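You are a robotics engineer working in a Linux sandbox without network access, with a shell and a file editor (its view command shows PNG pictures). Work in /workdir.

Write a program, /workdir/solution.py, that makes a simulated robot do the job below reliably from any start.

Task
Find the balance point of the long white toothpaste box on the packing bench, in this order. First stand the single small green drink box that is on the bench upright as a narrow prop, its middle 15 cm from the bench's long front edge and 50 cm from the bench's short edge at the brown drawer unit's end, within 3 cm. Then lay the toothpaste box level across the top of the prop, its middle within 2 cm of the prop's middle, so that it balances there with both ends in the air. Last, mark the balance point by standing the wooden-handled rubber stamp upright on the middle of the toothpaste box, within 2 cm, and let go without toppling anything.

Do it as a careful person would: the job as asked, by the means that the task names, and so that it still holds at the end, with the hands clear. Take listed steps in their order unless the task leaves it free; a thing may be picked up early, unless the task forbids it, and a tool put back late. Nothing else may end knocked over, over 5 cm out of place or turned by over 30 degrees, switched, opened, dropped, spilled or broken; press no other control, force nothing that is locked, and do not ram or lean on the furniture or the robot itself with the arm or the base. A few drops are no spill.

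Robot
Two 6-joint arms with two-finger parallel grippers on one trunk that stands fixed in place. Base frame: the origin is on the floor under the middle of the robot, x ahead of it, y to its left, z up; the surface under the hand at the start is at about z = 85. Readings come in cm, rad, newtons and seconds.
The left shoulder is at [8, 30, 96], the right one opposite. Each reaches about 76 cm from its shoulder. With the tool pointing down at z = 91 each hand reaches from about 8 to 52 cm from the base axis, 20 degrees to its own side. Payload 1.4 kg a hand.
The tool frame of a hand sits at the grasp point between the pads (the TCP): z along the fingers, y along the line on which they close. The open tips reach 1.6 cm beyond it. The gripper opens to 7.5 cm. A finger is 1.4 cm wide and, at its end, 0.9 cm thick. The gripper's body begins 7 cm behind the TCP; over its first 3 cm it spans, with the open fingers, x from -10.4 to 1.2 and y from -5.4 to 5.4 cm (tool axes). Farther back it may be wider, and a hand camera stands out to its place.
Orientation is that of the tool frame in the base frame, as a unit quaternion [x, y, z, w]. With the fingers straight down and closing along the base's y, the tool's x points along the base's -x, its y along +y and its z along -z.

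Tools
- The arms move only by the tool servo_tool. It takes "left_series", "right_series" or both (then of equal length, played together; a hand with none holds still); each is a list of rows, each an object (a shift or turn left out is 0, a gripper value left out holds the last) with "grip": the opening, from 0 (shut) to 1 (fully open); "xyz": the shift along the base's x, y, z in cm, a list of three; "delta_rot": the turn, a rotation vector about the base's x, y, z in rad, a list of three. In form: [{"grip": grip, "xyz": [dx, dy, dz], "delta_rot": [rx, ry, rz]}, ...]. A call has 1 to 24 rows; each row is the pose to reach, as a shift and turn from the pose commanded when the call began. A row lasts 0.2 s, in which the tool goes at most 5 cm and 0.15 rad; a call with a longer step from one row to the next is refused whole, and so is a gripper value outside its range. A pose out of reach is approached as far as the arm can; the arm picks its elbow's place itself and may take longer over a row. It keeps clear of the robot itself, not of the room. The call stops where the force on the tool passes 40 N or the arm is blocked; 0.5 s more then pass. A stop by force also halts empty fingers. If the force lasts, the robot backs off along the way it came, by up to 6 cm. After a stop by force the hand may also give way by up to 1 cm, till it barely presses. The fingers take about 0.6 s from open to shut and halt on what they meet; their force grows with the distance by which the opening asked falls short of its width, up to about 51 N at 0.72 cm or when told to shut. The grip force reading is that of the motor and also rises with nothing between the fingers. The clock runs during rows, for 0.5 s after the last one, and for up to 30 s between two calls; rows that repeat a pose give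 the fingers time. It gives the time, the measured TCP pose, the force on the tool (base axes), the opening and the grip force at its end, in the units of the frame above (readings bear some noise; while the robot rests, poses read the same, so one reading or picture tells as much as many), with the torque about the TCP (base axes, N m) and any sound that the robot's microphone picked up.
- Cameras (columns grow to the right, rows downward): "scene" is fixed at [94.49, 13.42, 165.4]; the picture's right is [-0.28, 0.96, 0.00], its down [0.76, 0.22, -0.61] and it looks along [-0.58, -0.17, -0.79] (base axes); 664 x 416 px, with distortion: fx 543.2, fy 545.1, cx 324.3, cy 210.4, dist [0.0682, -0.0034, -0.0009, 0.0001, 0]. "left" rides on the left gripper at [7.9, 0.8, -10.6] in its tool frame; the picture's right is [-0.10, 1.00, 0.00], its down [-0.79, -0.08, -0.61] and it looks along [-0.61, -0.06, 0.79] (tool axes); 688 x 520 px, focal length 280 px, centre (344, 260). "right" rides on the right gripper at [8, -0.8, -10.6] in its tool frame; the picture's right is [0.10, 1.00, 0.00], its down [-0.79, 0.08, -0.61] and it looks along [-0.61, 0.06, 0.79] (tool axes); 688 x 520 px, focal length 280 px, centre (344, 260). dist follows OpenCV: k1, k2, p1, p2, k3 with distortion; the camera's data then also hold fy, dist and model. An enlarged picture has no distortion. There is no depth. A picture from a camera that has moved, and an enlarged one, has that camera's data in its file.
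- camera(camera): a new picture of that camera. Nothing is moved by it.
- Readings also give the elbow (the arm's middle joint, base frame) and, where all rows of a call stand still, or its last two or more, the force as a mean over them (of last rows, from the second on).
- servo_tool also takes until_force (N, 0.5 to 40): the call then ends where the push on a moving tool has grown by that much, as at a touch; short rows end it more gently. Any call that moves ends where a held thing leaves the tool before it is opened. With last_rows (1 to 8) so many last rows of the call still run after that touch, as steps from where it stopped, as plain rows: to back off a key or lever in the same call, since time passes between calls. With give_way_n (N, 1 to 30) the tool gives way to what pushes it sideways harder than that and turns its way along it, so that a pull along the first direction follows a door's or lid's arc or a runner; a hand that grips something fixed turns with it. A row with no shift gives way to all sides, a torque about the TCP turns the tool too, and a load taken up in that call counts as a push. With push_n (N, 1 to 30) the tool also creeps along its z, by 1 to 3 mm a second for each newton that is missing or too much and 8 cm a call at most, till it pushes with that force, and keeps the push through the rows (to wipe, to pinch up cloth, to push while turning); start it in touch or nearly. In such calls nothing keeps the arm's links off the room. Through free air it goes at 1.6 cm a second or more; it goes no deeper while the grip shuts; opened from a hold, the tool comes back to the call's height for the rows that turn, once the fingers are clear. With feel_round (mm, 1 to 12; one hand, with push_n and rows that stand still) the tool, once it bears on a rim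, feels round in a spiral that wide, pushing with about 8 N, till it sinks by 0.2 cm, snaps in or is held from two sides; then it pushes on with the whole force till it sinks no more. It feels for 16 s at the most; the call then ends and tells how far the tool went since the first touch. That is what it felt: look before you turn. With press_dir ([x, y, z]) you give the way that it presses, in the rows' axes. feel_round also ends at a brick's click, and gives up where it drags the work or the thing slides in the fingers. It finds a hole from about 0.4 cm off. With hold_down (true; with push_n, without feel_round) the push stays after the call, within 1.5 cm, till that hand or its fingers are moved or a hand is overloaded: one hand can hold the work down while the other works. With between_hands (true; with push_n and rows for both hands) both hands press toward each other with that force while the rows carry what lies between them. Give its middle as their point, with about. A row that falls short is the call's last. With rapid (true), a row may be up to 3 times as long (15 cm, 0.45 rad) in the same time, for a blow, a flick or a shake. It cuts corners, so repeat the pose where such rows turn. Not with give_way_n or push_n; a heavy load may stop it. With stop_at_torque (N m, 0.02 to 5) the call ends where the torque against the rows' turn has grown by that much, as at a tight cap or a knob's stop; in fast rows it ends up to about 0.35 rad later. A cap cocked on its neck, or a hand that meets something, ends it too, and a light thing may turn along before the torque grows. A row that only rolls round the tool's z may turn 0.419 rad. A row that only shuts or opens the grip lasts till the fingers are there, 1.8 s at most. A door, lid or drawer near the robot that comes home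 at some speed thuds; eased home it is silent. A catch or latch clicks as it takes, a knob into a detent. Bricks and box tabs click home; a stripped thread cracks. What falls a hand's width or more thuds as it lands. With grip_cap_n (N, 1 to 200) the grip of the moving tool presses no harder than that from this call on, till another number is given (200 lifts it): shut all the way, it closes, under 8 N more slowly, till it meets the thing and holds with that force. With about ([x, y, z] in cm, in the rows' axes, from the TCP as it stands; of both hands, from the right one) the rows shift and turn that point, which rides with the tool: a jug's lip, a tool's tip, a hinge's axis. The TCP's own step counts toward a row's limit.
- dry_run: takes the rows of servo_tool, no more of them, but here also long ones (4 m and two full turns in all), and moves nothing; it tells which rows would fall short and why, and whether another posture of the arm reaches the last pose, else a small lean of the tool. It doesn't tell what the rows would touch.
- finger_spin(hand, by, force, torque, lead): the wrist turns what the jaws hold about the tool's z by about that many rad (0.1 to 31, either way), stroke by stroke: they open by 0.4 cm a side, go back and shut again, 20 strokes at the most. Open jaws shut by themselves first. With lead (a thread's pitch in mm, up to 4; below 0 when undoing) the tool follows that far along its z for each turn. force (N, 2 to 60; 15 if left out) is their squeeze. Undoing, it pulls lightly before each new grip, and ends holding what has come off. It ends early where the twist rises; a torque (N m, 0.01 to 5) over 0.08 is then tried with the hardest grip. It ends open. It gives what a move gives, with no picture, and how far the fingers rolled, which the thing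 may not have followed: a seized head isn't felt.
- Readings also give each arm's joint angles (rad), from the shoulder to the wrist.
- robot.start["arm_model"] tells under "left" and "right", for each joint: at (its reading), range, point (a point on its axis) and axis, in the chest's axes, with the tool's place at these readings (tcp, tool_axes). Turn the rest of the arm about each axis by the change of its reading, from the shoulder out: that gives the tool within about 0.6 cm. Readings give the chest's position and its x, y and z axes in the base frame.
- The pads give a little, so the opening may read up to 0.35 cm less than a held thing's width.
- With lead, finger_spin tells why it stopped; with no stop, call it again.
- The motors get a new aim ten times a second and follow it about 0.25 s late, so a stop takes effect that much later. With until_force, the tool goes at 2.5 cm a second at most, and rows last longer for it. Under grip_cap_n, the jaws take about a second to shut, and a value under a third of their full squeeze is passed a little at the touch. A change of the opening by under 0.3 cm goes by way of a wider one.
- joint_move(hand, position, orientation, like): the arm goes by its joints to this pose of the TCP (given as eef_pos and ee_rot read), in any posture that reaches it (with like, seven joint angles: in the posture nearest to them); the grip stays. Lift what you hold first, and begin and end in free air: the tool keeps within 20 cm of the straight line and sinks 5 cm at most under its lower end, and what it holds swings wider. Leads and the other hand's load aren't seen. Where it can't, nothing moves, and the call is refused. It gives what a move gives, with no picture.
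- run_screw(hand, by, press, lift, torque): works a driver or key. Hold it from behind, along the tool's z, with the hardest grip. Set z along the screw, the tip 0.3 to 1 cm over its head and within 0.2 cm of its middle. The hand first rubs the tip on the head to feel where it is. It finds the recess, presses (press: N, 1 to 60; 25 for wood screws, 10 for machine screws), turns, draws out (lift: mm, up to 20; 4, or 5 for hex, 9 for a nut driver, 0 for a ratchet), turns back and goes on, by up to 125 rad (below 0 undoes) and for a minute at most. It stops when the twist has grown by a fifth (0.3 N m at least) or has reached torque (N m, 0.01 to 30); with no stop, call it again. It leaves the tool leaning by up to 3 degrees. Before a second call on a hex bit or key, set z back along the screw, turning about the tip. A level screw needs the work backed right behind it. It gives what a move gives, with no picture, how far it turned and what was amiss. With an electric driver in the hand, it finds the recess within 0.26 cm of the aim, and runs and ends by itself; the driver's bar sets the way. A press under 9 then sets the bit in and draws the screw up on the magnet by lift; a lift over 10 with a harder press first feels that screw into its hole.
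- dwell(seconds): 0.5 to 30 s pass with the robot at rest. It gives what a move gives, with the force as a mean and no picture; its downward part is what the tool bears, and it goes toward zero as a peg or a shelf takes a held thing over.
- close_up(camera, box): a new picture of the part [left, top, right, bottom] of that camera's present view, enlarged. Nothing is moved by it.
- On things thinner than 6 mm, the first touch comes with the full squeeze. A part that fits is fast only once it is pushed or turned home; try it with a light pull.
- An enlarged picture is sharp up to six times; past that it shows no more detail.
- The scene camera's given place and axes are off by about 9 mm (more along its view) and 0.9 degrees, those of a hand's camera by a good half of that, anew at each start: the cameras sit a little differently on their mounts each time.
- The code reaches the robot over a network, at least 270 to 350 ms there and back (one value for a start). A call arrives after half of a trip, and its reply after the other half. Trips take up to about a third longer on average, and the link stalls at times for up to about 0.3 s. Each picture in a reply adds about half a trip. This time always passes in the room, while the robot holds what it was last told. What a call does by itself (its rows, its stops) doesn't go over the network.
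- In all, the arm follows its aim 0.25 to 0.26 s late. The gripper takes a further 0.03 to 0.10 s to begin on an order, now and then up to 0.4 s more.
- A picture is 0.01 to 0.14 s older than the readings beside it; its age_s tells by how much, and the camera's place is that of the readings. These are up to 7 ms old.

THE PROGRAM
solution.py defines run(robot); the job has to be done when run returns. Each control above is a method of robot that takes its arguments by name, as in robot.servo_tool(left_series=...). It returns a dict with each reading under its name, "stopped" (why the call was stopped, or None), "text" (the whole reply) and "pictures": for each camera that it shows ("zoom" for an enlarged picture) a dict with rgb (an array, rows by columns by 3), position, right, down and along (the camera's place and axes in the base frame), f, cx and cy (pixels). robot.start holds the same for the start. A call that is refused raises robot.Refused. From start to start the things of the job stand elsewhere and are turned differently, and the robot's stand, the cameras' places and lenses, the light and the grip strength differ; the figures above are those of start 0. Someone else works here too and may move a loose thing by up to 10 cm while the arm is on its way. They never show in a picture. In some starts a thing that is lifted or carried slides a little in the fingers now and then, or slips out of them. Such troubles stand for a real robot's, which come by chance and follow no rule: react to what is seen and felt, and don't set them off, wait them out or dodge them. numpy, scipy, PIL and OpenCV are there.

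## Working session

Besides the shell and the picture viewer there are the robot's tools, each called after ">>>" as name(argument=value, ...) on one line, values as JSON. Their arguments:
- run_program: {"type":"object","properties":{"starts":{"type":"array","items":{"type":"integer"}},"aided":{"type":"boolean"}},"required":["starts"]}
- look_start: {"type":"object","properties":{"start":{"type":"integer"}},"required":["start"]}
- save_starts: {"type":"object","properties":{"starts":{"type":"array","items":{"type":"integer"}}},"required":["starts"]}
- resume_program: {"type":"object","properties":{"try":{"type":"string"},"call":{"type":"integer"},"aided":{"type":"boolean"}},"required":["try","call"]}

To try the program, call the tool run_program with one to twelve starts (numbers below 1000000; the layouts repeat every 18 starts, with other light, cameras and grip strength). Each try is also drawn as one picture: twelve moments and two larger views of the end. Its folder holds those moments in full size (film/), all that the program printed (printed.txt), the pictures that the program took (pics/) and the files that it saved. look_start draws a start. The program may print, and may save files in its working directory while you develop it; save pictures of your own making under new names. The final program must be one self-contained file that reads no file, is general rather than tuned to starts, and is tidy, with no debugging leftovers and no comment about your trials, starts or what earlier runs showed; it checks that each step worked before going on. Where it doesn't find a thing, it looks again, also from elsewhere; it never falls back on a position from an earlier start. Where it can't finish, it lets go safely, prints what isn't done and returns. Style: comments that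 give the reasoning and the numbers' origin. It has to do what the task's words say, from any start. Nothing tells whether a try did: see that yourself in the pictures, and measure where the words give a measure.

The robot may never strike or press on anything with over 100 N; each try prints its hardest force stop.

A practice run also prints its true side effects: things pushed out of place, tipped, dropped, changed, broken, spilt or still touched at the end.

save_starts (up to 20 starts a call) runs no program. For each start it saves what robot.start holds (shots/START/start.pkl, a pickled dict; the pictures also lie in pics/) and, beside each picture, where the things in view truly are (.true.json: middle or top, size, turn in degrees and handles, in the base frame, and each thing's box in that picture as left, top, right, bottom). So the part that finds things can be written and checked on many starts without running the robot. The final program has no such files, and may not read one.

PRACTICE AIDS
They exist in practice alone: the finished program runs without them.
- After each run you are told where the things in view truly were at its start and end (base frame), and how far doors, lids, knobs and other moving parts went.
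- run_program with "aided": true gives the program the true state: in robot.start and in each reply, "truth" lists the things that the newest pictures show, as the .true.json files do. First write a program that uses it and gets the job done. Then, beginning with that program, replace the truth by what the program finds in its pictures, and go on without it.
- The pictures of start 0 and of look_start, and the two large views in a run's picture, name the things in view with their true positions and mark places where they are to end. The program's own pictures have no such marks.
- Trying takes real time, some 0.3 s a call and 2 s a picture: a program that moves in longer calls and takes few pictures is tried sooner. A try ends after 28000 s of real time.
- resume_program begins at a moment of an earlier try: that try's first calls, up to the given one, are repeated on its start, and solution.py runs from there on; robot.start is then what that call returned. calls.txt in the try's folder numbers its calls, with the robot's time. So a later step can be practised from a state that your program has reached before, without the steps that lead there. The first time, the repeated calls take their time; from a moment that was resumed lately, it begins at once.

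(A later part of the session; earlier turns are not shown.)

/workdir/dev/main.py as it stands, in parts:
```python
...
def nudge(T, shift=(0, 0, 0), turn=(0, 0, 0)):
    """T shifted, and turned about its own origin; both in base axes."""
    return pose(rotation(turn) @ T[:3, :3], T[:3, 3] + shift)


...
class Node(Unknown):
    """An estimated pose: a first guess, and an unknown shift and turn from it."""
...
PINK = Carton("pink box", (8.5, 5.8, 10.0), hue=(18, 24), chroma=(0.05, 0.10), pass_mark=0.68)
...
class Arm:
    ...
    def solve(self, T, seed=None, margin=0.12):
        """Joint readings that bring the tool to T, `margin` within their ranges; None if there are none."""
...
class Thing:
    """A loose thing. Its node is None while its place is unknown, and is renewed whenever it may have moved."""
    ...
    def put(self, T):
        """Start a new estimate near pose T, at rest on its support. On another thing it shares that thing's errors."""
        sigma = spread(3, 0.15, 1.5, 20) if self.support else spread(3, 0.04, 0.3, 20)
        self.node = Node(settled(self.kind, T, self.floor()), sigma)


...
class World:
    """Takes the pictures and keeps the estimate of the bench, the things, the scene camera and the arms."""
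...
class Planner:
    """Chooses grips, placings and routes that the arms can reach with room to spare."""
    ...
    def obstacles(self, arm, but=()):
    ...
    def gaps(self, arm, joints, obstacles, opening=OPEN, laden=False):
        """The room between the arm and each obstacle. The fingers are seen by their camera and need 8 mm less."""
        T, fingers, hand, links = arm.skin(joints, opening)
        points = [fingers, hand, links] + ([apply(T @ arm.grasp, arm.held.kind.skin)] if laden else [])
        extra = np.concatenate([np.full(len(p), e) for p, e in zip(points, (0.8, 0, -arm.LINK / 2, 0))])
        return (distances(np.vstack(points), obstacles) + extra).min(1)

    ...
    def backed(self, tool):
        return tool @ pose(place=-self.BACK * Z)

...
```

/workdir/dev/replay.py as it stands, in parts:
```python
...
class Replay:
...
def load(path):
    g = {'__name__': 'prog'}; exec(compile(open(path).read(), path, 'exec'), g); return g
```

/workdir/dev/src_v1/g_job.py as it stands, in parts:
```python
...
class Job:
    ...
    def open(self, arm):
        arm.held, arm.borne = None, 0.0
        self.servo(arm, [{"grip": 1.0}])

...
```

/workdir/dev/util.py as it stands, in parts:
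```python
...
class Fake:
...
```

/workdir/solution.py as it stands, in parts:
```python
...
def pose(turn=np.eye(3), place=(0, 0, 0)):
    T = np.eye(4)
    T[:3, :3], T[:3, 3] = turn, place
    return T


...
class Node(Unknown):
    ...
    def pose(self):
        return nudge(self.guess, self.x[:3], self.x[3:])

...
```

View /workdir/runs/022_start111/film.png

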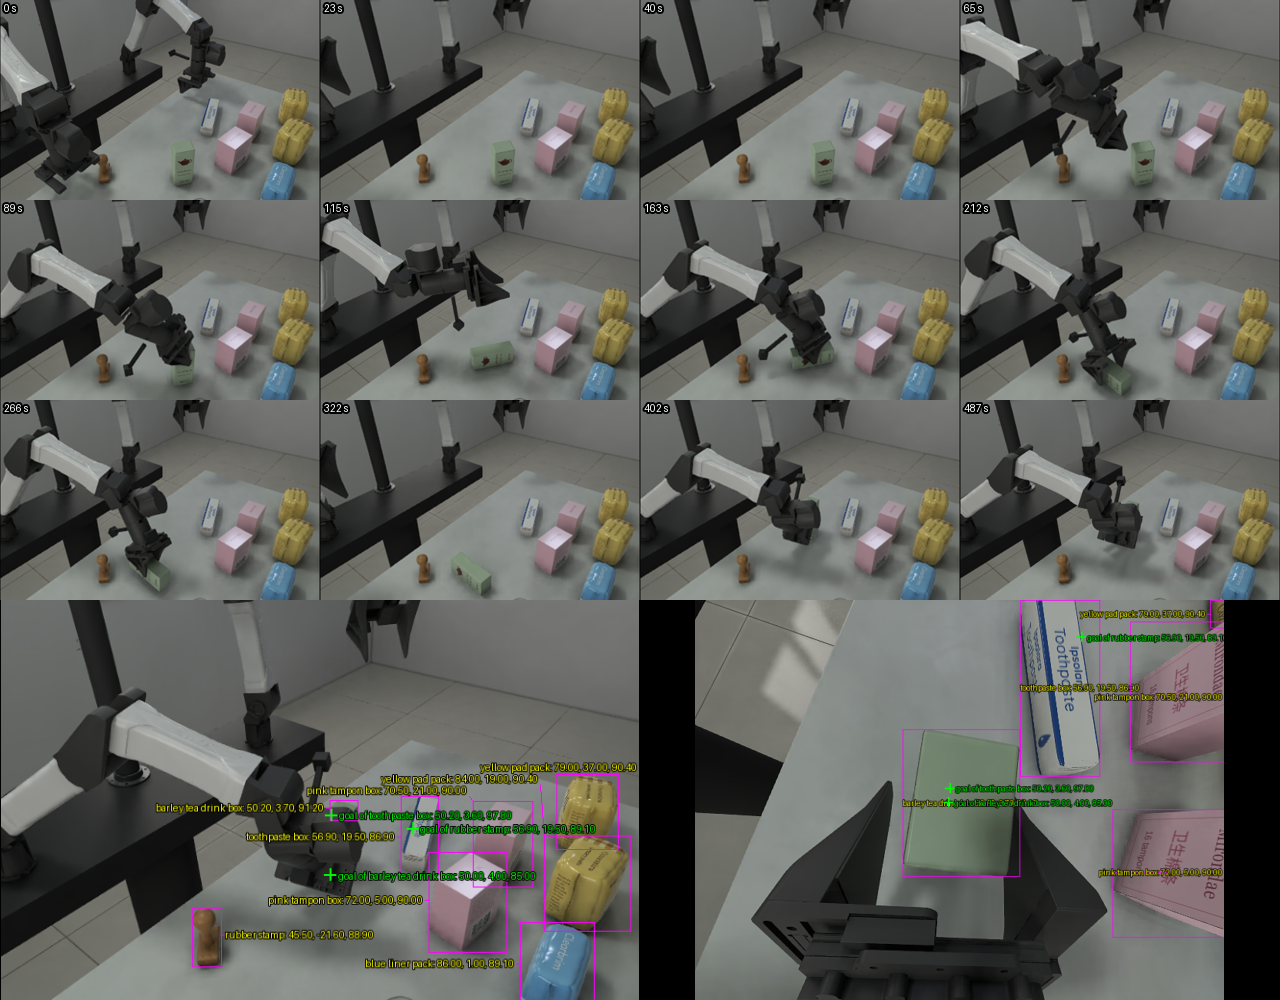

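View /workdir/runs/022_start110/film.png

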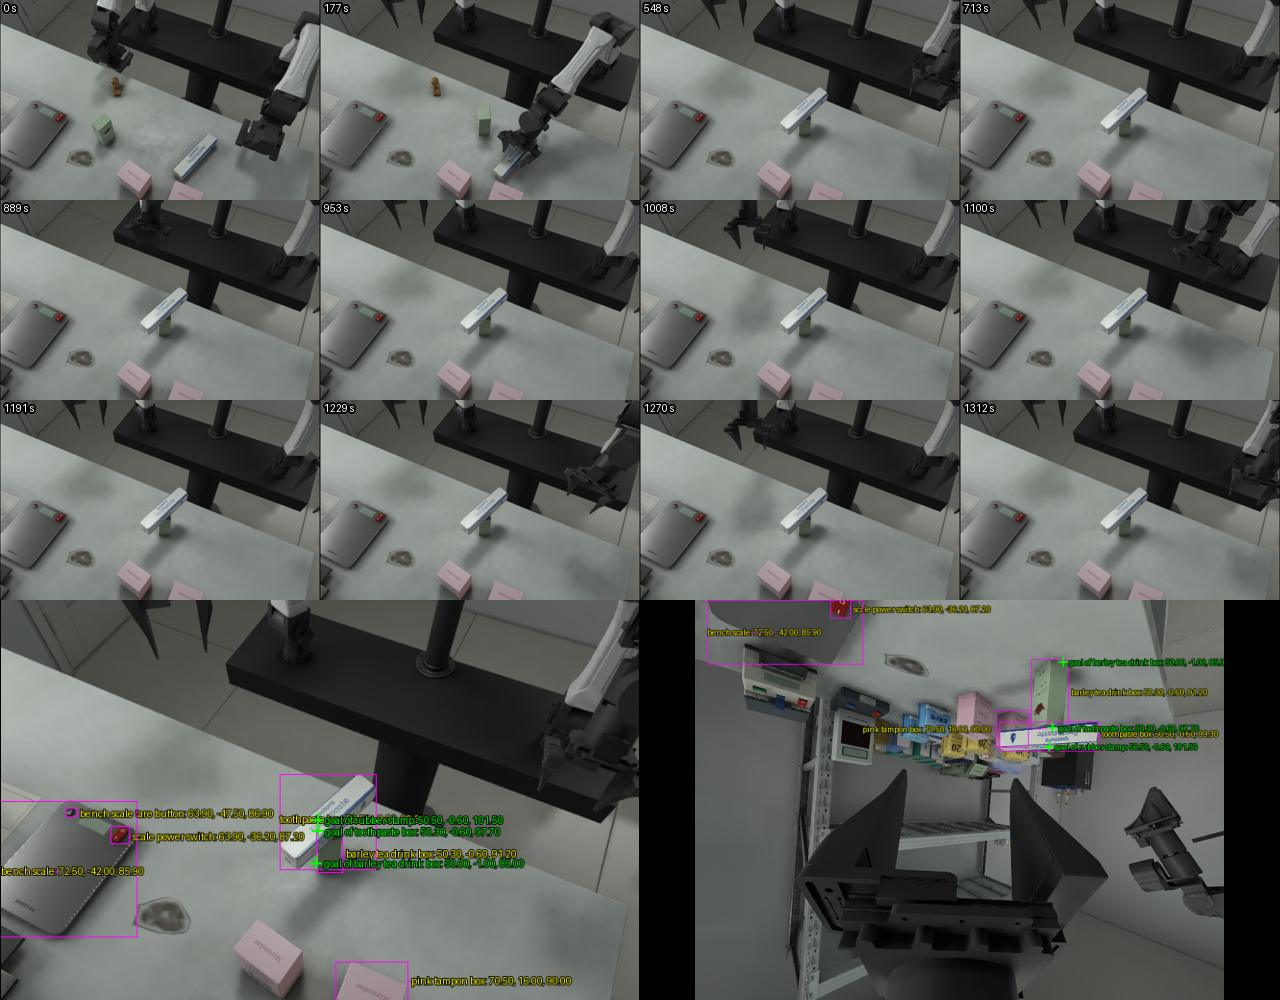

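```bash
cd /workdir && grep -v "emblem" runs/022_start111/trace.txt | sed -n '/^\[195/,/SETBACK no clear/p' | cut -c1-170 | head -30; cat > /tmp/r5.py <<'EOF'
import sys, os, pickle; sys.path.insert(0, '/workdir/dev')
from replay import *
sys.setrecursionlimit(10000)
d='/tmp/r5'; os.makedirs(d, exist_ok=True); os.chdir(d)
R = Replay('022_start111'); g = load(R.dir+'/solution.py')
g['_flush'] = lambda keep: g['_VIEWS'].__delitem__(slice(0, -8))
old=g['Planner'].route
def route(p, arm, goal):
    try: return old(p, arm, goal)
    except g['Setback']:
        w=p.world
        S=dict(hand=arm.hand, goal=goal, arms={h:(a.joints,a.offsets.x,a.opening,a.mount) for h,a in w.arms.items()}, stack=[t.pose() for t in w.stack], goods=[t.pose() for t in w.goods], front=w.front.pose())
        pickle.dump(S,open('/workdir/held/stuck.pkl','wb')); print(S); raise End
g['Planner'].route=route
try: g['run'](R)
except End: pass
EOF
OMP_NUM_THREADS=1 OPENBLAS_NUM_THREADS=1 timeout 570 python /tmp/r5.py | cut -c1-400 | head -8
```

```text
[195 346s]   relocate drink box (58.3 -13.7 87.6 y-6 l89.9) r0.90 l0.81 s0.84 true [57.0, -14.7, 87.6] yNone tNone err [1.26 0.98 0.  ]
[198 356s]     reach right (57.7 -13.8 90.8 y174 l135.2) miss [0.09 0.02 0.16] 0.2 deg
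[201 356s]   held (58.3 -13.8 91.1 y-63 l89.5) r0.91 l0.86 s0.86 grasp [-0.43  0.05  0.19] true [57.0, -14.8, 91.2] yNone tNone err [ 1.27  1.02 -0.07]
[201 356s]   slid 0.15
[201 356s] picked width 3.51
[202 361s]     reach right (57.8 -13.8 97.0 y174 l135.2) miss [ 0.2   0.08 -0.12] 0.1 deg
[205 372s]     reach right (51.2 4.5 97.0 y100 l135.3) miss [-0.22 -0.02 -1.11] 1.8 deg
[206 373s]     reach right (51.2 4.5 95.2 y100 l135.3) miss [0.27 0.2  0.79] 1.7 deg
[209 373s]   held (51.0 4.4 94.6 y-82 l1.6) r0.92 l0.78 grasp [-0.49 -0.01  0.09] true [50.2, 3.2, 94.5] yNone tNone err [0.82 1.17 0.12]
[212 383s]     reach right (51.3 4.7 94.2 y104 l134.3) miss [-0.02  0.04  0.07] 0.2 deg
[215 383s]   held (51.8 4.4 94.3 y-81 l0.9) r0.92 l0.82 grasp [-0.4  -0.03  0.2 ] true [50.5, 3.6, 94.3] yNone tNone err [1.25 0.82 0.02]
[218 393s]     reach right (51.3 4.5 94.2 y106 l135.2) miss [ 0.1  -0.01  0.02] 0.8 deg
[221 393s]   held (51.5 4.3 94.0 y-82 l0.2) r0.93 l0.81 grasp [-0.34  0.04  0.18] true [50.4, 3.3, 93.9] yNone tNone err [1.12 1.01 0.07]
[221 393s]   lined up 2.5 [ 0.23 -0.11  2.72]
[223 402s]     reach right (51.2 4.5 92.6 y106 l135.1) miss [-0.03 -0.04  0.05] 0.6 deg
[226 402s]   held (51.4 4.4 92.3 y-81 l0.3) r0.93 l0.83 grasp [-0.35 -0.    0.22] true [50.2, 3.4, 92.2] yNone tNone err [1.2  1.02 0.07]
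[226 402s]   lined up 1.0 [ 0.11 -0.01  1.02]
[229 413s]   lowered gap 0.03
[233 414s]   held (51.3 4.6 91.3 y-81 l0.8) r0.93 l0.83 grasp [-0.32  0.02  0.21] true [50.2, 3.6, 91.2] yNone tNone err [1.11 0.99 0.07]
[235 423s]     reach right (51.1 4.6 92.2 y106 l134.8) miss [0. 0. 0.] 0.0 deg
[238 423s] review 
        drink box (51.4 4.6 91.3 y-80 l0.0) n2 true [50.2, 3.7, 91.2] yNone tNone err [1.16 0.88 0.06] 
        toothpaste box (57.9 20.5 86.8 y-69 l0.2) n24 true [56.9, 19.5, 86.9] y-69.0 t0 err [ 0.99  1.03 -0.07] 
        stamp (46.9 -20.7 88.8 y-42 l0.4) n28 true [45.5, -21.6, 88.9] y136.0 t0 err [ 1.39  0.91 -0.1 ] [51.32  4.45 85.  ]
[238 423s] SETBACK no clear way for the right arm
Setback: the drink box slipped out of the fingers
{'hand': 'right', 'goal': array([-0.42, -0.11,  1.49,  1.27,  0.83, -0.81]), 'arms': {'left': (array([-0.41, -0.13,  1.51,  1.16,  0.8 , -0.84]), array([-0.01,  0.06, -0.05,  0.03,  0.01,  0.02]), 7.47, array([[ -0.1 ,  -0.79,  -0.61,   7.39],
       [  1.  ,  -0.07,  -0.06,   0.8 ],
       [  0.  ,  -0.61,   0.79, -10.01],
       [  0.  ,   0.  ,   0.  ,   1.  ]])), 'right': (array([0.39, 1.07, 0.76, 1.15, 0.84, 1.84]), array([ 0.  , -0.  , -0.  , -0.05, -0.04, -0.03]), 7.52, array([[  0.1 ,  -0.79,  -0.61,   8.41],
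       [  1.  ,   0.08,   0.06,  -0.18],
       [ -0.  ,  -0.61,   0.79, -10.03],
       [  0.  ,   0.  ,   0.  ,   1.  ]]))}, 'stack': [array([[ 0.17,  0.99,  0.  , 51.36],
```

```bash
cd /workdir && cat > /tmp/t_stuck0.py <<'EOF'
import sys; sys.path.insert(0,'/workdir/dev')
from util import *
S=pickle.load(open('/workdir/held/stuck.pkl','rb'))
w=World(Fake(pickle.load(open('/workdir/shots/111/start.pkl','rb')))); P=Planner(w,1.2,0.8)
w.front=Node(S['front'],np.ones(6))
for h,a in w.arms.items(): a.joints,a.offsets.x,a.opening,a.mount=S['arms'][h]
for t,T in zip(w.stack,S['stack']): t.put(T)
for T in S['goods']: g=Thing(PINK); g.put(T); w.goods.append(g)
a=w.arms['right']; T=a.pose(); ob=P.obstacles(a)
print(a.limits.T, P.gaps(a,a.joints,ob))
for name,Q in (('back',P.backed(T)),('up',nudge(T,7*Z))):
    for m in (0.12,0.04):
        q=a.solve(Q,a.joints,m); print(name,m,q, None if q is None else P.gaps(a,q,ob).min())
EOF
python /tmp/t_stuck0.py
```

```text
[[-2.58 -1.54  0.03 -1.54  0.03 -2.06]
 [ 3.02  2.06  3.05  1.54  3.11  2.06]] [ 4.68 13.53 12.95 17.95 21.72 32.88 12.72 28.94 24.37 30.61 33.57 33.31 34.11 35.5  35.49 25.8   1.07  6.32  6.83  9.42  8.51  6.89 13.2 ]
back 0.12 None None
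back 0.04 [0.3  1.11 0.49 1.48 0.83 1.71] 2.129181068287674
up 0.12 None None
up 0.04 None None
```

```bash
cd /workdir; ls; wc -l src/*; cat dev/build.sh; cat src/f_plan.py
```

```text
dev
ds
held
pics
runs
shots
solution.py
src
start0
view
  183 src/a_base.py
  238 src/b_kinds.py
  266 src/c_vision.py
  133 src/d_arm.py
  342 src/e_world.py
  221 src/f_plan.py
  413 src/g_job.py
 1796 total
#!/bin/bash
# build.sh clean | dev [tailfile]
cd /workdir
cat src/[a-z]_*.py > dev/main.py
if [ "$1" = clean ]; then cp dev/main.py solution.py; elif [ "$1" = dev ]; then cat dev/main.py ${2:-dev/tail.py} > solution.py; fi

# -------------------------------------------------------------------------------------- planning

class Setback(Exception):
    """A step did not work; the job goes on from a new look."""


class Goal:
    """Where a thing is to rest: on a support's middle, or at a spot on the bench (a function, as estimates change)."""

    def __init__(self, support=None, spot=None, turns=None):
        self.support, self.spot, self.fixed_turns = support, spot, turns

    def point(self):
        return np.r_[self.support.pose()[:2, 3], self.support.top()] if self.support else self.spot()

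    def pose(self, kind, turn, height=0.0):
        return pose(turn, self.point() + (kind.drop(turn) + height) * Z)

    def turns(self, kind, T):
        """The turns in which a thing that now has pose T may rest here, each with a cost."""
        if self.fixed_turns:
            return [(0.0, turn) for turn in self.fixed_turns]
        level = settled(kind, T, 0)[:3, :3]
        ways = [(0, level)]
        if abs(level[2, 2]) < 0.9:
            # It lies on a side, and the shortest turn stands it up. At a pinch the toothpaste box balances as it lies.
            ways = [(0, rotation(unit(np.cross(level[:, 2], Z)) * lean(level)) @ level)]
            ways += [(25, level)] * (kind is PASTE)
        turns = [(cost, rotation(yaw * Z) @ turn) for cost, turn in ways for yaw in np.arange(0, 360, 15) * DEG]
        # Lengthwise on its support a thing has the most to stand on.
        along = self.support.pose()[:3, 0] if self.support else np.zeros(3)
        return [(cost + 1 - (turn[:, 0] @ along) ** 2, turn) for cost, turn in turns]


Plan = namedtuple("Plan", "cost arm thing goal grasp width turn")    # grasp: the thing's pose in the tool


class Planner:
    """Chooses grips, placings and routes that the arms can reach with room to spare."""
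    BACK, LIFT = 7.0, 3.5   # the hand comes in along its fingers from this far; things are lifted and lowered by this
    FAR = 2.8               # the room kept on the way, where the hand trails its command by up to 1 cm
    # The plate that carries the arms, the mast and the shoulders, as the scene camera shows them.
    TRUNK = [Solid.box((28, 92, 10), (4, 0, 81)), Solid.box((10, 10, 80), (-2, 0, 125)),
             Solid.box((10, 10, 14), (7, 30, 93)), Solid.box((10, 10, 14), (7, -30, 93))]

    def __init__(self, world, near, berth):
        """`near` is the room kept where the cameras guide the hand; the other goods get `berth` on top of that."""
        self.world, self.near, self.padded = world, near, Solid.box(PINK.size + 2 * berth)

    def obstacles(self, arm, but=()):
        front = self.world.front.pose() if self.world.front else pose(place=(20, 0, BENCH_Z))
        # The bench; its rear half is stocked with goods up to 12 cm tall, and a scale and a crate stand at its right.
        room = [Solid.box((80, 300, 10), (40, 0, -5)), Solid.box((40, 300, 12), (59, 0, 6)),
                Solid.box((40, 100, 6), (45, -80, 3))]
        other = [solid for a in self.world.arms.values() if a is not arm for solid in a.solids()]
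        things = self.world.solids(but=[*but, arm.held, *self.world.goods])
        goods = [self.padded.at(thing.pose()) for thing in self.world.goods]
        return [solid.at(front) for solid in room] + self.TRUNK + other + things + goods

    def gaps(self, arm, joints, obstacles, opening=OPEN, laden=False):
        """The room between the arm and each obstacle. The fingers are seen by their camera and need 8 mm less."""
        T, fingers, hand, links = arm.skin(joints, opening)
        points = [fingers, hand, links] + ([apply(T @ arm.grasp, arm.held.kind.skin)] if laden else [])
        extra = np.concatenate([np.full(len(p), e) for p, e in zip(points, (0.8, 0, -arm.LINK / 2, 0))])
        return (distances(np.vstack(points), obstacles) + extra).min(1)

    def room_at(self, arm, tool):
        """The least room round the open hand and its arm with the tool at this pose; none if that is out of reach."""
        joints = arm.solve(tool, arm.joints)
        return -np.inf if joints is None else self.gaps(arm, joints, self.obstacles(arm)).min()

    def backed(self, tool):
        return tool @ pose(place=-self.BACK * Z)

    def stance_cost(self, arm, tool, obstacles):
        """The cost of taking or leaving a thing with the tool at this pose; infinite if that cannot be done."""
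        joints, seed = [], None
        if tool[2, 3] - 15 * tool[2, 2] < BENCH_Z + 6:      # the gripper's motor would come down to the bench
            return np.inf
        for T in (tool, self.backed(tool), nudge(tool, self.LIFT * Z)):
            seed = arm.solve(T, seed)
            if seed is None:
                return np.inf
            joints.append(seed)
        gaps = np.min([self.gaps(arm, q, obstacles) for q in joints + [(joints[0] + joints[1]) / 2]], axis=0)
        if gaps.min() < self.near:
            return np.inf
        return max(map(arm.strain, joints)) + 0.3 * np.sum(np.maximum(0, 3.5 - gaps) ** 2)

    def picks(self, thing, T, but=(), also=()):
        """The ways to take a thing that rests at pose T, as (cost, arm, grasp, width); `also` are further obstacles."""
        floor = T[2, 3] - thing.kind.drop(T)
        for arm in self.world.arms.values():
            obstacles = self.obstacles(arm, [*but, thing]) + [solid.at(T) for solid in thing.kind.solids] + list(also)
            across = 0.08 * max(0, -arm.side * T[1, 3])     # an arm that reaches across passes over the other things
            for (point, line, width, cost), side in itertools.product(thing.kind.grips(T[:3, :3]), (-1, 1)):
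                point, line = apply(T, point), side * T[:3, :3] @ line
                point[2] = max(point[2], floor + 2.4)       # the tips reach 1.6 cm beyond the TCP
                heading = np.arctan2(line[1], line[0]) - np.pi / 2
                for tilt in np.array([40, 50, 30, 35, 45, 55, 20, 10, 0, -10, -20, -30, -40, -50]) * DEG:
                    tool = tool_pose(point, heading, tilt)
                    # What spoilt a grip once, such as the hand's hiding the thing, may well do so again.
                    failures = sum(off_by(tool, before, 8) < 1.5 for before in thing.tried)
                    total = cost + across + 2 * failures + self.stance_cost(arm, tool, obstacles)
                    if total < np.inf:
                        yield total, arm, inverse(tool) @ T, width

    def best(self, thing, T, goal, picks, but=(), enough=0.0):
        """The cheapest plan that joins one of the picks to the goal (or the first that costs less than `enough`)."""
        kind, best, known = thing.kind, None, {}
        neighbours = self.world.solids(but=[*but, thing, goal.support])
        turns = [(cost, turn) for cost, turn in goal.turns(kind, T)
                 if distances(apply(goal.pose(kind, turn), kind.skin), neighbours).min() > self.near]
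        obstacles = {arm: self.obstacles(arm, [*but, thing]) for arm in self.world.arms.values()}
        picks = sorted(picks, key=lambda pick: pick[0])
        for (pick_cost, arm, grasp, width), (turn_cost, turn) in itertools.product(picks, turns):
            if best and (best.cost < enough or pick_cost + turn_cost > best.cost):
                continue
            tool = goal.pose(kind, turn) @ inverse(grasp)
            key = arm, *(tool[:3] * [20, 20, 20, 2]).round().ravel()
            if key not in known:
                known[key] = self.stance_cost(arm, tool, obstacles[arm])
            cost = pick_cost + turn_cost + known[key]
            if cost < (best.cost if best else np.inf):
                best = Plan(cost, arm, thing, goal, grasp, width, turn)
        return best

    def plan(self, thing, goal):
        """A plan that brings the thing to its goal; failing that, one that clears the way or sets it down handier."""
        world, T = self.world, thing.pose()
        stack = [other for other in world.resting() if other in world.stack]
        bare = [other for other in stack if not any(load.support is other for load in stack)]
        if thing not in bare:
            return self.plan_aside(next(other for other in bare if other.support))
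        picks = list(self.picks(thing, T))
        plan = self.best(thing, T, goal, picks)
        if plan:    # a thing that is needed later must not be shut in by this one
            placed = [solid.at(goal.pose(thing.kind, plan.turn)) for solid in thing.kind.solids]
            for later in stack[stack.index(thing) + 1:]:
                if not any(self.picks(later, later.pose(), [thing], placed)):
                    return self.plan_aside(later) or plan
            return plan
        in_the_way = (other for other in bare[::-1] if other not in (thing, goal.support)
                      and self.best(thing, T, goal, self.picks(thing, T, [other]), [other], np.inf))
        return (picks and self.plan_aside(thing, picks, onward=goal)
                or next(filter(None, (self.plan_aside(other, away_from=thing) for other in in_the_way)), None))

    def free_spots(self, thing, near, away_from=None):
        """Spots on the front of the bench, clear of the other things and of the prop's place; nearest first."""
        world, radius = self.world, np.linalg.norm(thing.kind.size[:2]) / 2
        spots = apply(world.front.pose(), grid(np.arange(10, 24, 4), np.arange(-30, 38, 4), [0]))
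        room = distances(spots + Z, world.solids(but=[thing])).min(0) - radius
        for place in [world.prop_place()] + ([away_from.pose()[:3, 3]] if away_from else []):
            room = np.minimum(room, np.linalg.norm((spots - place)[:, :2], axis=1) - radius - 10)
        order = np.argsort(np.linalg.norm(spots - near, axis=1) - 3 * np.minimum(room, 8))
        return [spots[k] for k in order if room[k] > 2]

    def plan_aside(self, thing, picks=None, onward=None, away_from=None, T=None):
        """A plan that sets the thing down on a free spot; with `onward`, so that it can go on to that goal."""
        T = thing.pose() if T is None else T
        picks = picks or list(self.picks(thing, T))
        level = settled(thing.kind, T, 0)[:3, :3]
        plain = [rotation(yaw * Z) @ level for yaw in np.arange(0, 360, 30) * DEG]
        for spot in self.free_spots(thing, T[:3, 3], away_from)[:24:4]:
            if not onward:      # the proper way up if that can be done, else as it lies
                plan = (self.best(thing, T, Goal(spot=spot.copy), picks)
                        or self.best(thing, T, Goal(spot=spot.copy, turns=plain), picks))
                if plan:
                    return plan
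                continue
            plans = []
            for turn in plain:
                plan = self.best(thing, T, Goal(spot=spot.copy, turns=[turn]), picks)
                there = plan and plan.goal.pose(thing.kind, turn)
                second = plan and self.best(thing, there, onward, self.picks(thing, there), enough=4)
                if second:
                    plans.append(plan._replace(cost=plan.cost + second.cost))
            if plans:
                return min(plans, key=lambda plan: plan.cost)
        return None

    def route(self, arm, goal):
        """Joint vectors that lead to the goal's in straight lines with room to spare, by up to two waypoints."""
        obstacles, ends = self.obstacles(arm), [arm.joints, goal]

        def room(joints):
            return self.gaps(arm, joints, obstacles, arm.opening, bool(arm.held)).min()

        def needed(joints):
            # The ends may be closer to things than the way between them; the room grows with the distance from them.
            return min(self.FAR, *(gap + 0.12 * apart(arm.pose(joints), T)[0] for T, gap in tight))

        first, last = (arm.pose(joints) for joints in ends)
        tight = [(T, room(joints) - 0.3) for T, joints in zip((first, last), ends)]
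        stops, half_turn = list(ends), rotvec(last[:3, :3] @ first[:3, :3].T) / 2
        for share, turn, height, back in itertools.product((0, 0.5, 1), range(3), (7, 12, 18, 24, 31), (0, 10)):
            place = first[:3, 3] + share * (last[:3, 3] - first[:3, 3]) - back * X
            place[2] = BENCH_Z + height
            joints = arm.solve(pose(rotation(turn * half_turn) @ first[:3, :3], place), (ends[0] + ends[1]) / 2, 0.08)
            if joints is not None and room(joints) > self.FAR:
                stops.append(joints)
        poses, known = [arm.pose(joints) for joints in stops], {}

        def length(a, b):
            return np.dot(apart(poses[a], poses[b]), (1, 12)) + 3

        def clear(a, b):
            if (a, b) not in known:
                line = np.linspace(stops[a], stops[b], int(length(a, b) / 2) + 2)[1:]
                middle_first = line[np.argsort(abs(np.linspace(-1, 1, len(line))))]
                known[a, b] = all(room(joints) > needed(joints) for joints in middle_first)
            return known[a, b]

        lengths = np.array([[length(a, b) for b in range(len(stops))] for a in range(len(stops))])
        ways = [(0, *between, 1) for n in range(3) for between in itertools.permutations(range(2, len(stops)), n)]
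        for way in sorted(ways, key=lambda way: lengths[way[:-1], way[1:]].sum()):
            if all(known.get(leg, True) for leg in zip(way, way[1:])) and all(clear(*leg) for leg in zip(way, way[1:])):
                return [stops[k] for k in way[1:]]
        raise Setback(f"no clear way for the {arm.hand} arm")
```

```bash
cd /workdir; cat src/g_job.py
```

```text
# ---------------------------------------------------------------------------------------- the job

class Job:
    ROUNDS = 14     # three steps, and room for repeating or undoing each of them a few times
    # Poses of the left hand (the right one's are their mirror images) as (TCP, heading, tilt). At home a hand is out of
    # the other's way and sees the prop's place from the side; the rest are for finding what is hidden from there.
    HOME = ((38, 34, 113), -38, 53)
    LOOKOUTS = [((42, 24, 110), -25, 35), ((36, 30, 108), 0, 30), ((34, 14, 108), -10, 30)]
    END_LOOKOUTS = [((40, 30, 107), 20, 25), ((44, 38, 106), 35, 25), ((36, 42, 108), 15, 25), ((42, 46, 107), 45, 30)]

    def __init__(self, robot):
        self.robot, self.world = robot, World(robot)
        self.arms = list(self.world.arms.values())
        # The cameras guide the hand to about 3 mm and place the other goods to about 8 mm.
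        # The close planner is for when the usual room cannot be had.
        self.planner, self.close_planner = Planner(self.world, 1.2, 0.8), Planner(self.world, 0.5, 0.0)
        world = self.world
        # Each step with what is accepted of it: the task's 3, 2 and 2 cm, less the estimate's doubt.
        self.steps = [(world.drink, Goal(spot=world.prop_place), 1.9), (world.paste, Goal(world.drink), 1.1),
                      (world.stamp, Goal(world.paste), 1.2)]
        self.unfitted, self.uncalibrated = list(self.arms), list(self.arms)

    # ---- moving

    def servo(self, arm, rows, **options):
        reply = self.robot.servo_tool(**{arm.hand + "_series": rows}, **options)
        stopped = reply["stopped"]
        if stopped:     # the command falls back to where the arm is; time for the fingers to shut if they are empty
            reply, arm.borne = self.robot.dwell(seconds=1.5), 0.0
        for each in self.arms:
            each.read(reply)
        if arm.held and arm.opening < 1:    # the thinnest part of any of the things is 1.4 cm
            thing, arm.held, arm.borne = arm.held, None, 0.0
            thing.node = None
            raise Setback(f"the {thing.kind.name} slipped out of the fingers")
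        if stopped:
            raise Setback(f"the {arm.hand} arm was stopped: {stopped}")

    def move(self, arm, goal, pace=2.5, weight=None):
        """Go by the difference from the readings to the goal's joints, in a straight line, at most `pace` cm a row.

        As only differences are commanded, what the command already allows for sag and friction is kept.
        """
        weight = arm.borne if weight is None else weight
        start, end = arm.joints + arm.droop(arm.joints, arm.borne), goal + arm.droop(goal, weight)
        arm.borne = weight
        line = [arm.chain(joints)[0] for joints in np.linspace(start, end, 9)]
        length = 8 * max(off_by(a, b, 30) for a, b in zip(line, line[1:]))
        # Easing in and out makes the fastest row 1.5 times the mean; a turn of 0.15 rad counts as 4.5 cm.
        shares = np.linspace(0, 1, int(1.5 * length / pace) + 2)
        poses = [arm.chain(start + share * share * (3 - 2 * share) * (end - start))[0] for share in shares]
        for first in range(0, len(poses) - 1, 24):      # a call takes 24 rows
            origin, *rest = poses[first:first + 25]
            self.servo(arm, [{"xyz": (T[:3, 3] - origin[:3, 3]).tolist(),
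                              "delta_rot": rotvec(T[:3, :3] @ origin[:3, :3].T).tolist()} for T in rest])

    def joints_for(self, arm, T):
        joints = arm.solve(T, arm.joints, 0.04)
        if joints is None:
            raise Setback(f"a pose is out of the {arm.hand} arm's reach")
        return joints

    def reach(self, arm, T, within=0.8, pace=1.5, weight=None):
        """A straight move, repeated while the joints' friction leaves it more than `within` cm short."""
        goal, push = self.joints_for(arm, T), 0
        for repeat in range(4):
            self.move(arm, goal, pace, weight)
            miss, push = off_by(arm.pose(), T, 12), push + goal - arm.joints
            if miss < within:
                return
            if repeat and miss > 1.5:   # friction alone holds the tool back by about 1 cm
                self.move(arm, arm.joints - push)
                raise Setback(f"the {arm.hand} hand met something")

    def travel(self, arm, T):
        # On a planned route the arm may change to the posture that the plans reckon with: the one nearest to its first.
        goal = arm.solve(T)
        for joints in self.planner.route(arm, self.joints_for(arm, T) if goal is None else goal):
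            self.reach(arm, arm.pose(joints), 1.2, 2.5 if arm.held else 3.5)

    def visit(self, arm, post):
        (x, y, z), heading, tilt = post
        T = tool_pose((x, arm.side * y, z), arm.side * heading * DEG, tilt * DEG)
        if off_by(arm.pose(), T, 30) > 5:
            self.travel(arm, T)

    def go_home(self):
        for arm in sorted(self.arms, key=lambda arm: arm.side * arm.pose()[1, 3]):
            self.visit(arm, self.HOME)

    def release(self, arm, pressed=0.0):
        """Open the hand and draw it back along its fingers; failing room for that, straight up; failing that, stay."""
        arm.held, arm.borne = None, 0.0
        # After a touch the command lies below the hand, by the push and by 1 cm of friction. Left so, it would sink.
        self.servo(arm, [{"grip": 1.0}, {"xyz": [0, 0, min(pressed, 2.5) + 1]}])
        ways = self.planner.backed(arm.pose()), nudge(arm.pose(), Planner.BACK * Z), arm.pose()
        self.reach(arm, max(ways, key=lambda T: min(self.planner.room_at(arm, T), 0.3)))

    # ---- looking

    def cameras(self, first=None):
        names = [arm.hand for arm in self.arms if arm not in self.uncalibrated] + ["scene"]
        return sorted(names, key=lambda name: first is None or name != first.hand)

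    def views(self, points, first=None):
        return [self.world.look(name, points) for name in self.cameras(first)]

    def missing(self):
        return [thing for thing in self.world.stack if not thing.node]

    def search(self, names, doubt=0.12):
        """Look for the things whose places are unknown. `doubt` turns down what is only seen half hidden."""
        world = self.world
        views = self.missing() and [world.look(name) for name in names]
        for below, thing in zip([None] + world.stack, world.stack):
            if not thing.node and world.end and below in world.resting():
                world.find_on(thing, below, self.views(below.pose()[:3, 3] + grid((-9, 9), (-9, 9), (0, 12))))
            if not thing.node:
                world.find(thing, views, self.cameras(), doubt)

    def take_stock(self, name):
        """Look for the bench's front edge and for all the things with one camera."""
        world = self.world
        if not world.front:
            world.find_front(world.look(name))
        self.search([name])
        world.find_goods(world.look(name))

    def ready_camera(self, arm):
        """Measure a hand camera's mount and pose if that is still to be done. Tells whether it can be relied on."""
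        if arm in self.unfitted and self.world.fit_mount(arm, self.robot.camera(camera=arm.hand)["pictures"][arm.hand]):
            self.unfitted.remove(arm)
        if arm in self.uncalibrated and len(self.world.resting()) > 1 and self.world.calibrate(arm.hand):
            self.uncalibrated.remove(arm)
        return arm not in self.uncalibrated

    def survey(self):
        """With the hands at home, look for all that is unknown; then from ever other places, till nothing is."""
        world = self.world
        for post, arm in itertools.product([self.HOME] + self.LOOKOUTS, self.arms):
            if world.front and not self.missing() and not self.uncalibrated:
                break
            self.visit(arm, post)
            if self.missing() or not world.front:
                self.take_stock("scene")
            if self.ready_camera(arm):
                self.take_stock(arm.hand)
            self.visit(arm, self.HOME)
        self.search(self.cameras(), doubt=0.0)
        if not world.front or self.missing() or self.uncalibrated:
            raise Setback("not found: " + ", ".join([thing.kind.name for thing in self.missing()]
                                                    + ["the bench's front edge"] * (not world.front)
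                                                    + ["landmarks for a hand's camera"] * bool(self.uncalibrated)))
        left = world.arms["left"]
        for post in self.END_LOOKOUTS:
            if not world.end:
                self.visit(left, post)
                view = world.look("left")
                world.confirm(world.resting(), [view])
                world.find_end(view)
        self.visit(left, self.HOME)
        if not world.end:
            raise Setback("not found: the bench's short edge")

    def check(self, thing, views):
        """Is a resting thing still about where it was? If not, its place and that of all on top of it are forgotten."""
        world = self.world
        if thing.node and not (world.confirm([thing], views) or world.relocate(thing, views, thing.pose(), 2.8)):
            thing.node = None
        for above in world.stack:
            if above.support and not above.support.node:
                above.node, above.support = None, None
        return bool(thing.node)

    def review(self):
        """See from where the hands are now whether all is where it is thought to be, and search for what is not."""
        world = self.world
        things = world.resting()
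        if things:
            framed = [thing for thing in things if thing in world.stack] or things
            seen = world.confirm(things, self.views(np.vstack([thing.corners() for thing in framed])))
            for thing in world.stack:
                if thing in world.resting() and thing not in seen:
                    self.check(thing, self.views(thing.corners()))
        self.search(self.cameras())

    def measure_grasp(self, arm):
        self.world.relocate_held(arm, self.views(apply(arm.pose() @ arm.grasp, arm.held.kind.skin), arm))

    def watch(self, arm, goal):
        """Measure the held thing, and in the same pictures what it is to be put on."""
        world, thing = self.world, arm.held
        points = apply(arm.pose() @ arm.grasp, thing.kind.skin)
        views = self.views(np.vstack([points, goal.support.corners() if goal.support else goal.point()]), arm)
        if goal.support and not self.check(goal.support, views):
            raise Setback(f"what the {thing.kind.name} is to be put on is not where it was")
        world.confirm([other for other in world.resting() if other is not goal.support], views)
        # On the bench it can be set down by feel.
        if not world.relocate_held(arm, views) and goal.support:
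            raise Setback(f"the {thing.kind.name} is not seen in the fingers")

    # ---- taking and placing

    def aim(self, plan, planned):
        """Look at the thing again, as it may be moved at any time, and give the tool's pose for taking it."""
        thing = plan.thing
        if not self.world.relocate(thing, self.views(thing.corners(), plan.arm), thing.pose()):
            thing.node = None
        if not thing.node or off_by(thing.pose(), planned, 6) > 2.5:
            raise Setback(f"the {thing.kind.name} is not where it was")
        return thing.pose() @ inverse(plan.grasp)

    def approach(self, plan, planned):
        """Bring the open hand before the thing, with a look from above all things first."""
        arm, backed = plan.arm, self.planner.backed
        tool = planned @ inverse(plan.grasp)
        high = backed(tool)
        high[2, 3] = max(high[2, 3] + 3, BENCH_Z + 17)
        if self.planner.room_at(arm, high) > Planner.FAR:
            self.travel(arm, high)
            tool = self.aim(plan, planned)
        self.travel(arm, backed(tool))
        for _ in range(2):
            tool = self.aim(plan, planned)
            if off_by(arm.pose(), backed(tool), 12) < 0.6:
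                break
            self.reach(arm, backed(tool), 0.4)
        return tool

    def pick(self, plan):
        arm, thing, planned = plan.arm, plan.thing, plan.thing.pose()
        thing.tried.append(planned @ inverse(plan.grasp))
        tool = self.approach(plan, planned)
        try:
            self.reach(arm, nudge(tool, 0.7 * Z), 0.4)
            for _ in range(3):
                tool = self.aim(plan, planned)
                # Off the line between the pads, one finger would push it before the other closes.
                miss = (inverse(arm.pose()) @ tool)[:3, 3]
                if abs(miss[1]) < 0.3 and np.linalg.norm(miss) < 0.55:
                    break
                self.reach(arm, tool, 0.25)
            self.servo(arm, [{"grip": 0.0}], grip_cap_n=thing.kind.squeeze)
            if not -1.2 < arm.opening - plan.width < 0.6:
                raise Setback(f"the fingers did not close on the {thing.kind.name}")
        except Setback:
            self.release(arm)
            raise
        arm.held, thing.support, thing.handled, thing.tried = thing, None, True, []
        arm.grasp = arm.seat = gripped = thing.kind.seated(inverse(arm.pose()) @ thing.pose(), plan.grasp)
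        self.reach(arm, nudge(arm.pose(), Planner.LIFT * Z), weight=thing.kind.weight)
        self.measure_grasp(arm)
        if apart(arm.grasp, gripped)[0] > 1.5:      # the pads reach about 2.5 cm down the sides of the things
            self.set_down_here(arm)
            raise Setback(f"the {thing.kind.name} slid in the fingers")

    def line_up(self, arm, goal, turn, height):
        """Bring the held thing squarely over its goal, as the cameras see it."""
        kind = arm.held.kind
        for _ in range(4):
            T, aim = arm.pose() @ arm.grasp, goal.pose(kind, turn, height)
            if aside(T, aim) < 0.35 and abs(T[2, 3] - aim[2, 3]) < 0.5 and lean(T @ inverse(aim)) < 2 * DEG:
                return
            self.reach(arm, aim @ inverse(arm.grasp), 0.25)
            self.watch(arm, goal)
        if not self.squarely_over(arm, goal, turn):
            raise Setback(f"the {kind.name} would not line up with its place")

    def squarely_over(self, arm, goal, turn):
        """Would the held thing stay if let go here? The least steady, the drink box, falls at a lean of 18 degrees."""
        T, aim = arm.pose() @ arm.grasp, goal.pose(arm.held.kind, turn)
        return aside(T, aim) < (0.9 if goal.support else 1.5) and lean(T @ inverse(aim)) < 7 * DEG

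    def lower(self, arm, goal, turn):
        """Sink in small steps till the hand stalls, and give its lag. The force reading is too rough for this."""
        kind, pressed = arm.held.kind, 0.0
        while True:
            aim, before = goal.pose(kind, turn) @ inverse(arm.grasp), arm.pose()[2, 3]
            gap = before - aim[2, 3]
            # The arm gives 1 to 2 N a cm, so this is a push of about 1 N; away from the goal, lag may be mere friction.
            if pressed > (0.45 if gap < 0.3 else 1.4):
                return pressed
            if gap < -1.5:
                raise Setback(f"the {kind.name} met nothing to rest on")
            aim[2, 3] = before - 0.5
            self.move(arm, self.joints_for(arm, aim))
            pressed = max(0.0, pressed + arm.pose()[2, 3] - aim[2, 3])

    def place(self, arm, goal, turn):
        thing, last_gap, pressed = arm.held, np.inf, 0.0
        self.travel(arm, goal.pose(thing.kind, turn, Planner.LIFT) @ inverse(arm.grasp))
        self.watch(arm, goal)
        self.line_up(arm, goal, turn, 2.5)
        self.line_up(arm, goal, turn, 1.0)
        for _ in range(4):
            pressed += self.lower(arm, goal, turn)
            # Let the support take most of the weight, or the arm would spring up while the fingers open.
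            self.move(arm, arm.joints, weight=0.3 * thing.kind.weight)
            self.watch(arm, goal)
            T = arm.pose() @ arm.grasp
            gap = T[2, 3] - goal.pose(thing.kind, turn)[2, 3]
            if not self.squarely_over(arm, goal, turn):
                self.reach(arm, nudge(arm.pose(), 1.5 * Z), weight=thing.kind.weight)
                self.watch(arm, goal)
                self.line_up(arm, goal, turn, 1.0)
                gap, pressed = np.inf, 0.0
            elif gap < 0.3 or last_gap - 0.15 < gap < 1:    # it is seen to rest, or a second push gets it no lower
                thing.support = goal.support
                thing.put(T)
                return self.release(arm, pressed)
            last_gap = gap
        raise Setback(f"the {thing.kind.name} would not come to rest")

    def carry_out(self, plan):
        arm = plan.arm
        self.pick(plan)
        # It sits a little differently in the fingers than was planned, so another turn may now be the best.
        plan = self.close_planner.best(plan.thing, arm.pose() @ arm.grasp, plan.goal, [(0, arm, arm.grasp, 0)]) or plan
        self.place(arm, plan.goal, plan.turn)

    def free_hand(self, arm):
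        """Put down what the hand still holds after a setback, and leave the fingers open."""
        thing = arm.held
        if thing:
            points = apply(arm.pose() @ arm.grasp, thing.kind.skin)
            if distances(points, self.planner.obstacles(arm)).min() < 2:
                self.reach(arm, nudge(arm.pose(), 2.5 * Z), weight=thing.kind.weight)
            self.review()
            self.measure_grasp(arm)
            plan = self.close_planner.plan_aside(thing, [(0, arm, arm.grasp, 0)], T=arm.pose() @ arm.grasp)
            if not plan:
                raise Setback(f"no place to put the {thing.kind.name} down")
            self.place(arm, plan.goal, plan.turn)
        elif arm.opening < OPEN - 0.3:
            self.release(arm)

    def set_down_here(self, arm):
        """Lower the held thing onto whatever is under it, and let go."""
        if arm.held:
            thing, T, pressed = arm.held, arm.pose() @ arm.grasp, 0.0
            with suppress(Setback):
                pressed = self.lower(arm, Goal(spot=np.r_[T[:2, 3], BENCH_Z].copy), T[:3, :3])
            thing.node = None
            self.release(arm, pressed)

    # ---- the whole

    def undone(self):
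        """The steps from the first that does not hold."""
        for k, (thing, goal, tolerance) in enumerate(self.steps):
            if not (self.world.end and thing in self.world.resting() and thing.support is goal.support):
                return self.steps[k:]
            # What already bears a load is not undone for a difference that may be the estimate's own.
            tolerance += 0.5 * any(other.support is thing for other in self.world.stack)
            T = thing.pose()
            upright = thing.kind is PASTE or abs(T[2, 2]) > 0.98
            if not upright or aside(T, pose(place=goal.point())) > tolerance:
                return self.steps[k:]
        return []

    def round(self):
        """Look, and take one step. Tells whether all holds with the hands at home."""
        for arm in self.arms:
            self.free_hand(arm)
        self.review()
        self.go_home()
        if not self.undone():
            self.review()
        self.survey()
        if not self.undone():
            return True
        thing, goal, _ = self.undone()[0]
        plan = self.planner.plan(thing, goal) or self.close_planner.plan(thing, goal)
        if not plan:
            raise Setback(f"no way found to move the {thing.kind.name}")
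        self.carry_out(plan)
        return False

    def attempt(self, step, *arguments):
        try:
            return step(*arguments)
        except (Setback, self.robot.Refused) as setback:
            print("Setback:", setback)
            return False

    def rise(self, arm):
        """The hands begin among the things, which are not known yet: straight up first."""
        self.move(arm, self.joints_for(arm, nudge(arm.pose(), 9 * Z)))

    def do(self):
        pictures = self.robot.start["pictures"]
        self.unfitted = [arm for arm in self.arms if not self.world.fit_mount(arm, pictures[arm.hand])]
        for arm in self.arms:
            self.attempt(self.rise, arm)
        self.attempt(self.go_home)
        if any(self.attempt(self.round) for _ in range(self.ROUNDS)):
            return
        for arm in self.arms:
            self.attempt(self.free_hand, arm)
            self.attempt(self.set_down_here, arm)
        self.attempt(self.review)
        self.attempt(self.go_home)


def run(robot):
    job = Job(robot)
    job.do()
    undone = [thing.kind.name for thing, _, _ in job.undone()]
    if undone:
        print("Not done: the placing of the " + ", the ".join(undone) + ".")
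    else:
        print("Done: the toothpaste box balances on the prop, and the stamp stands on its middle.")
```

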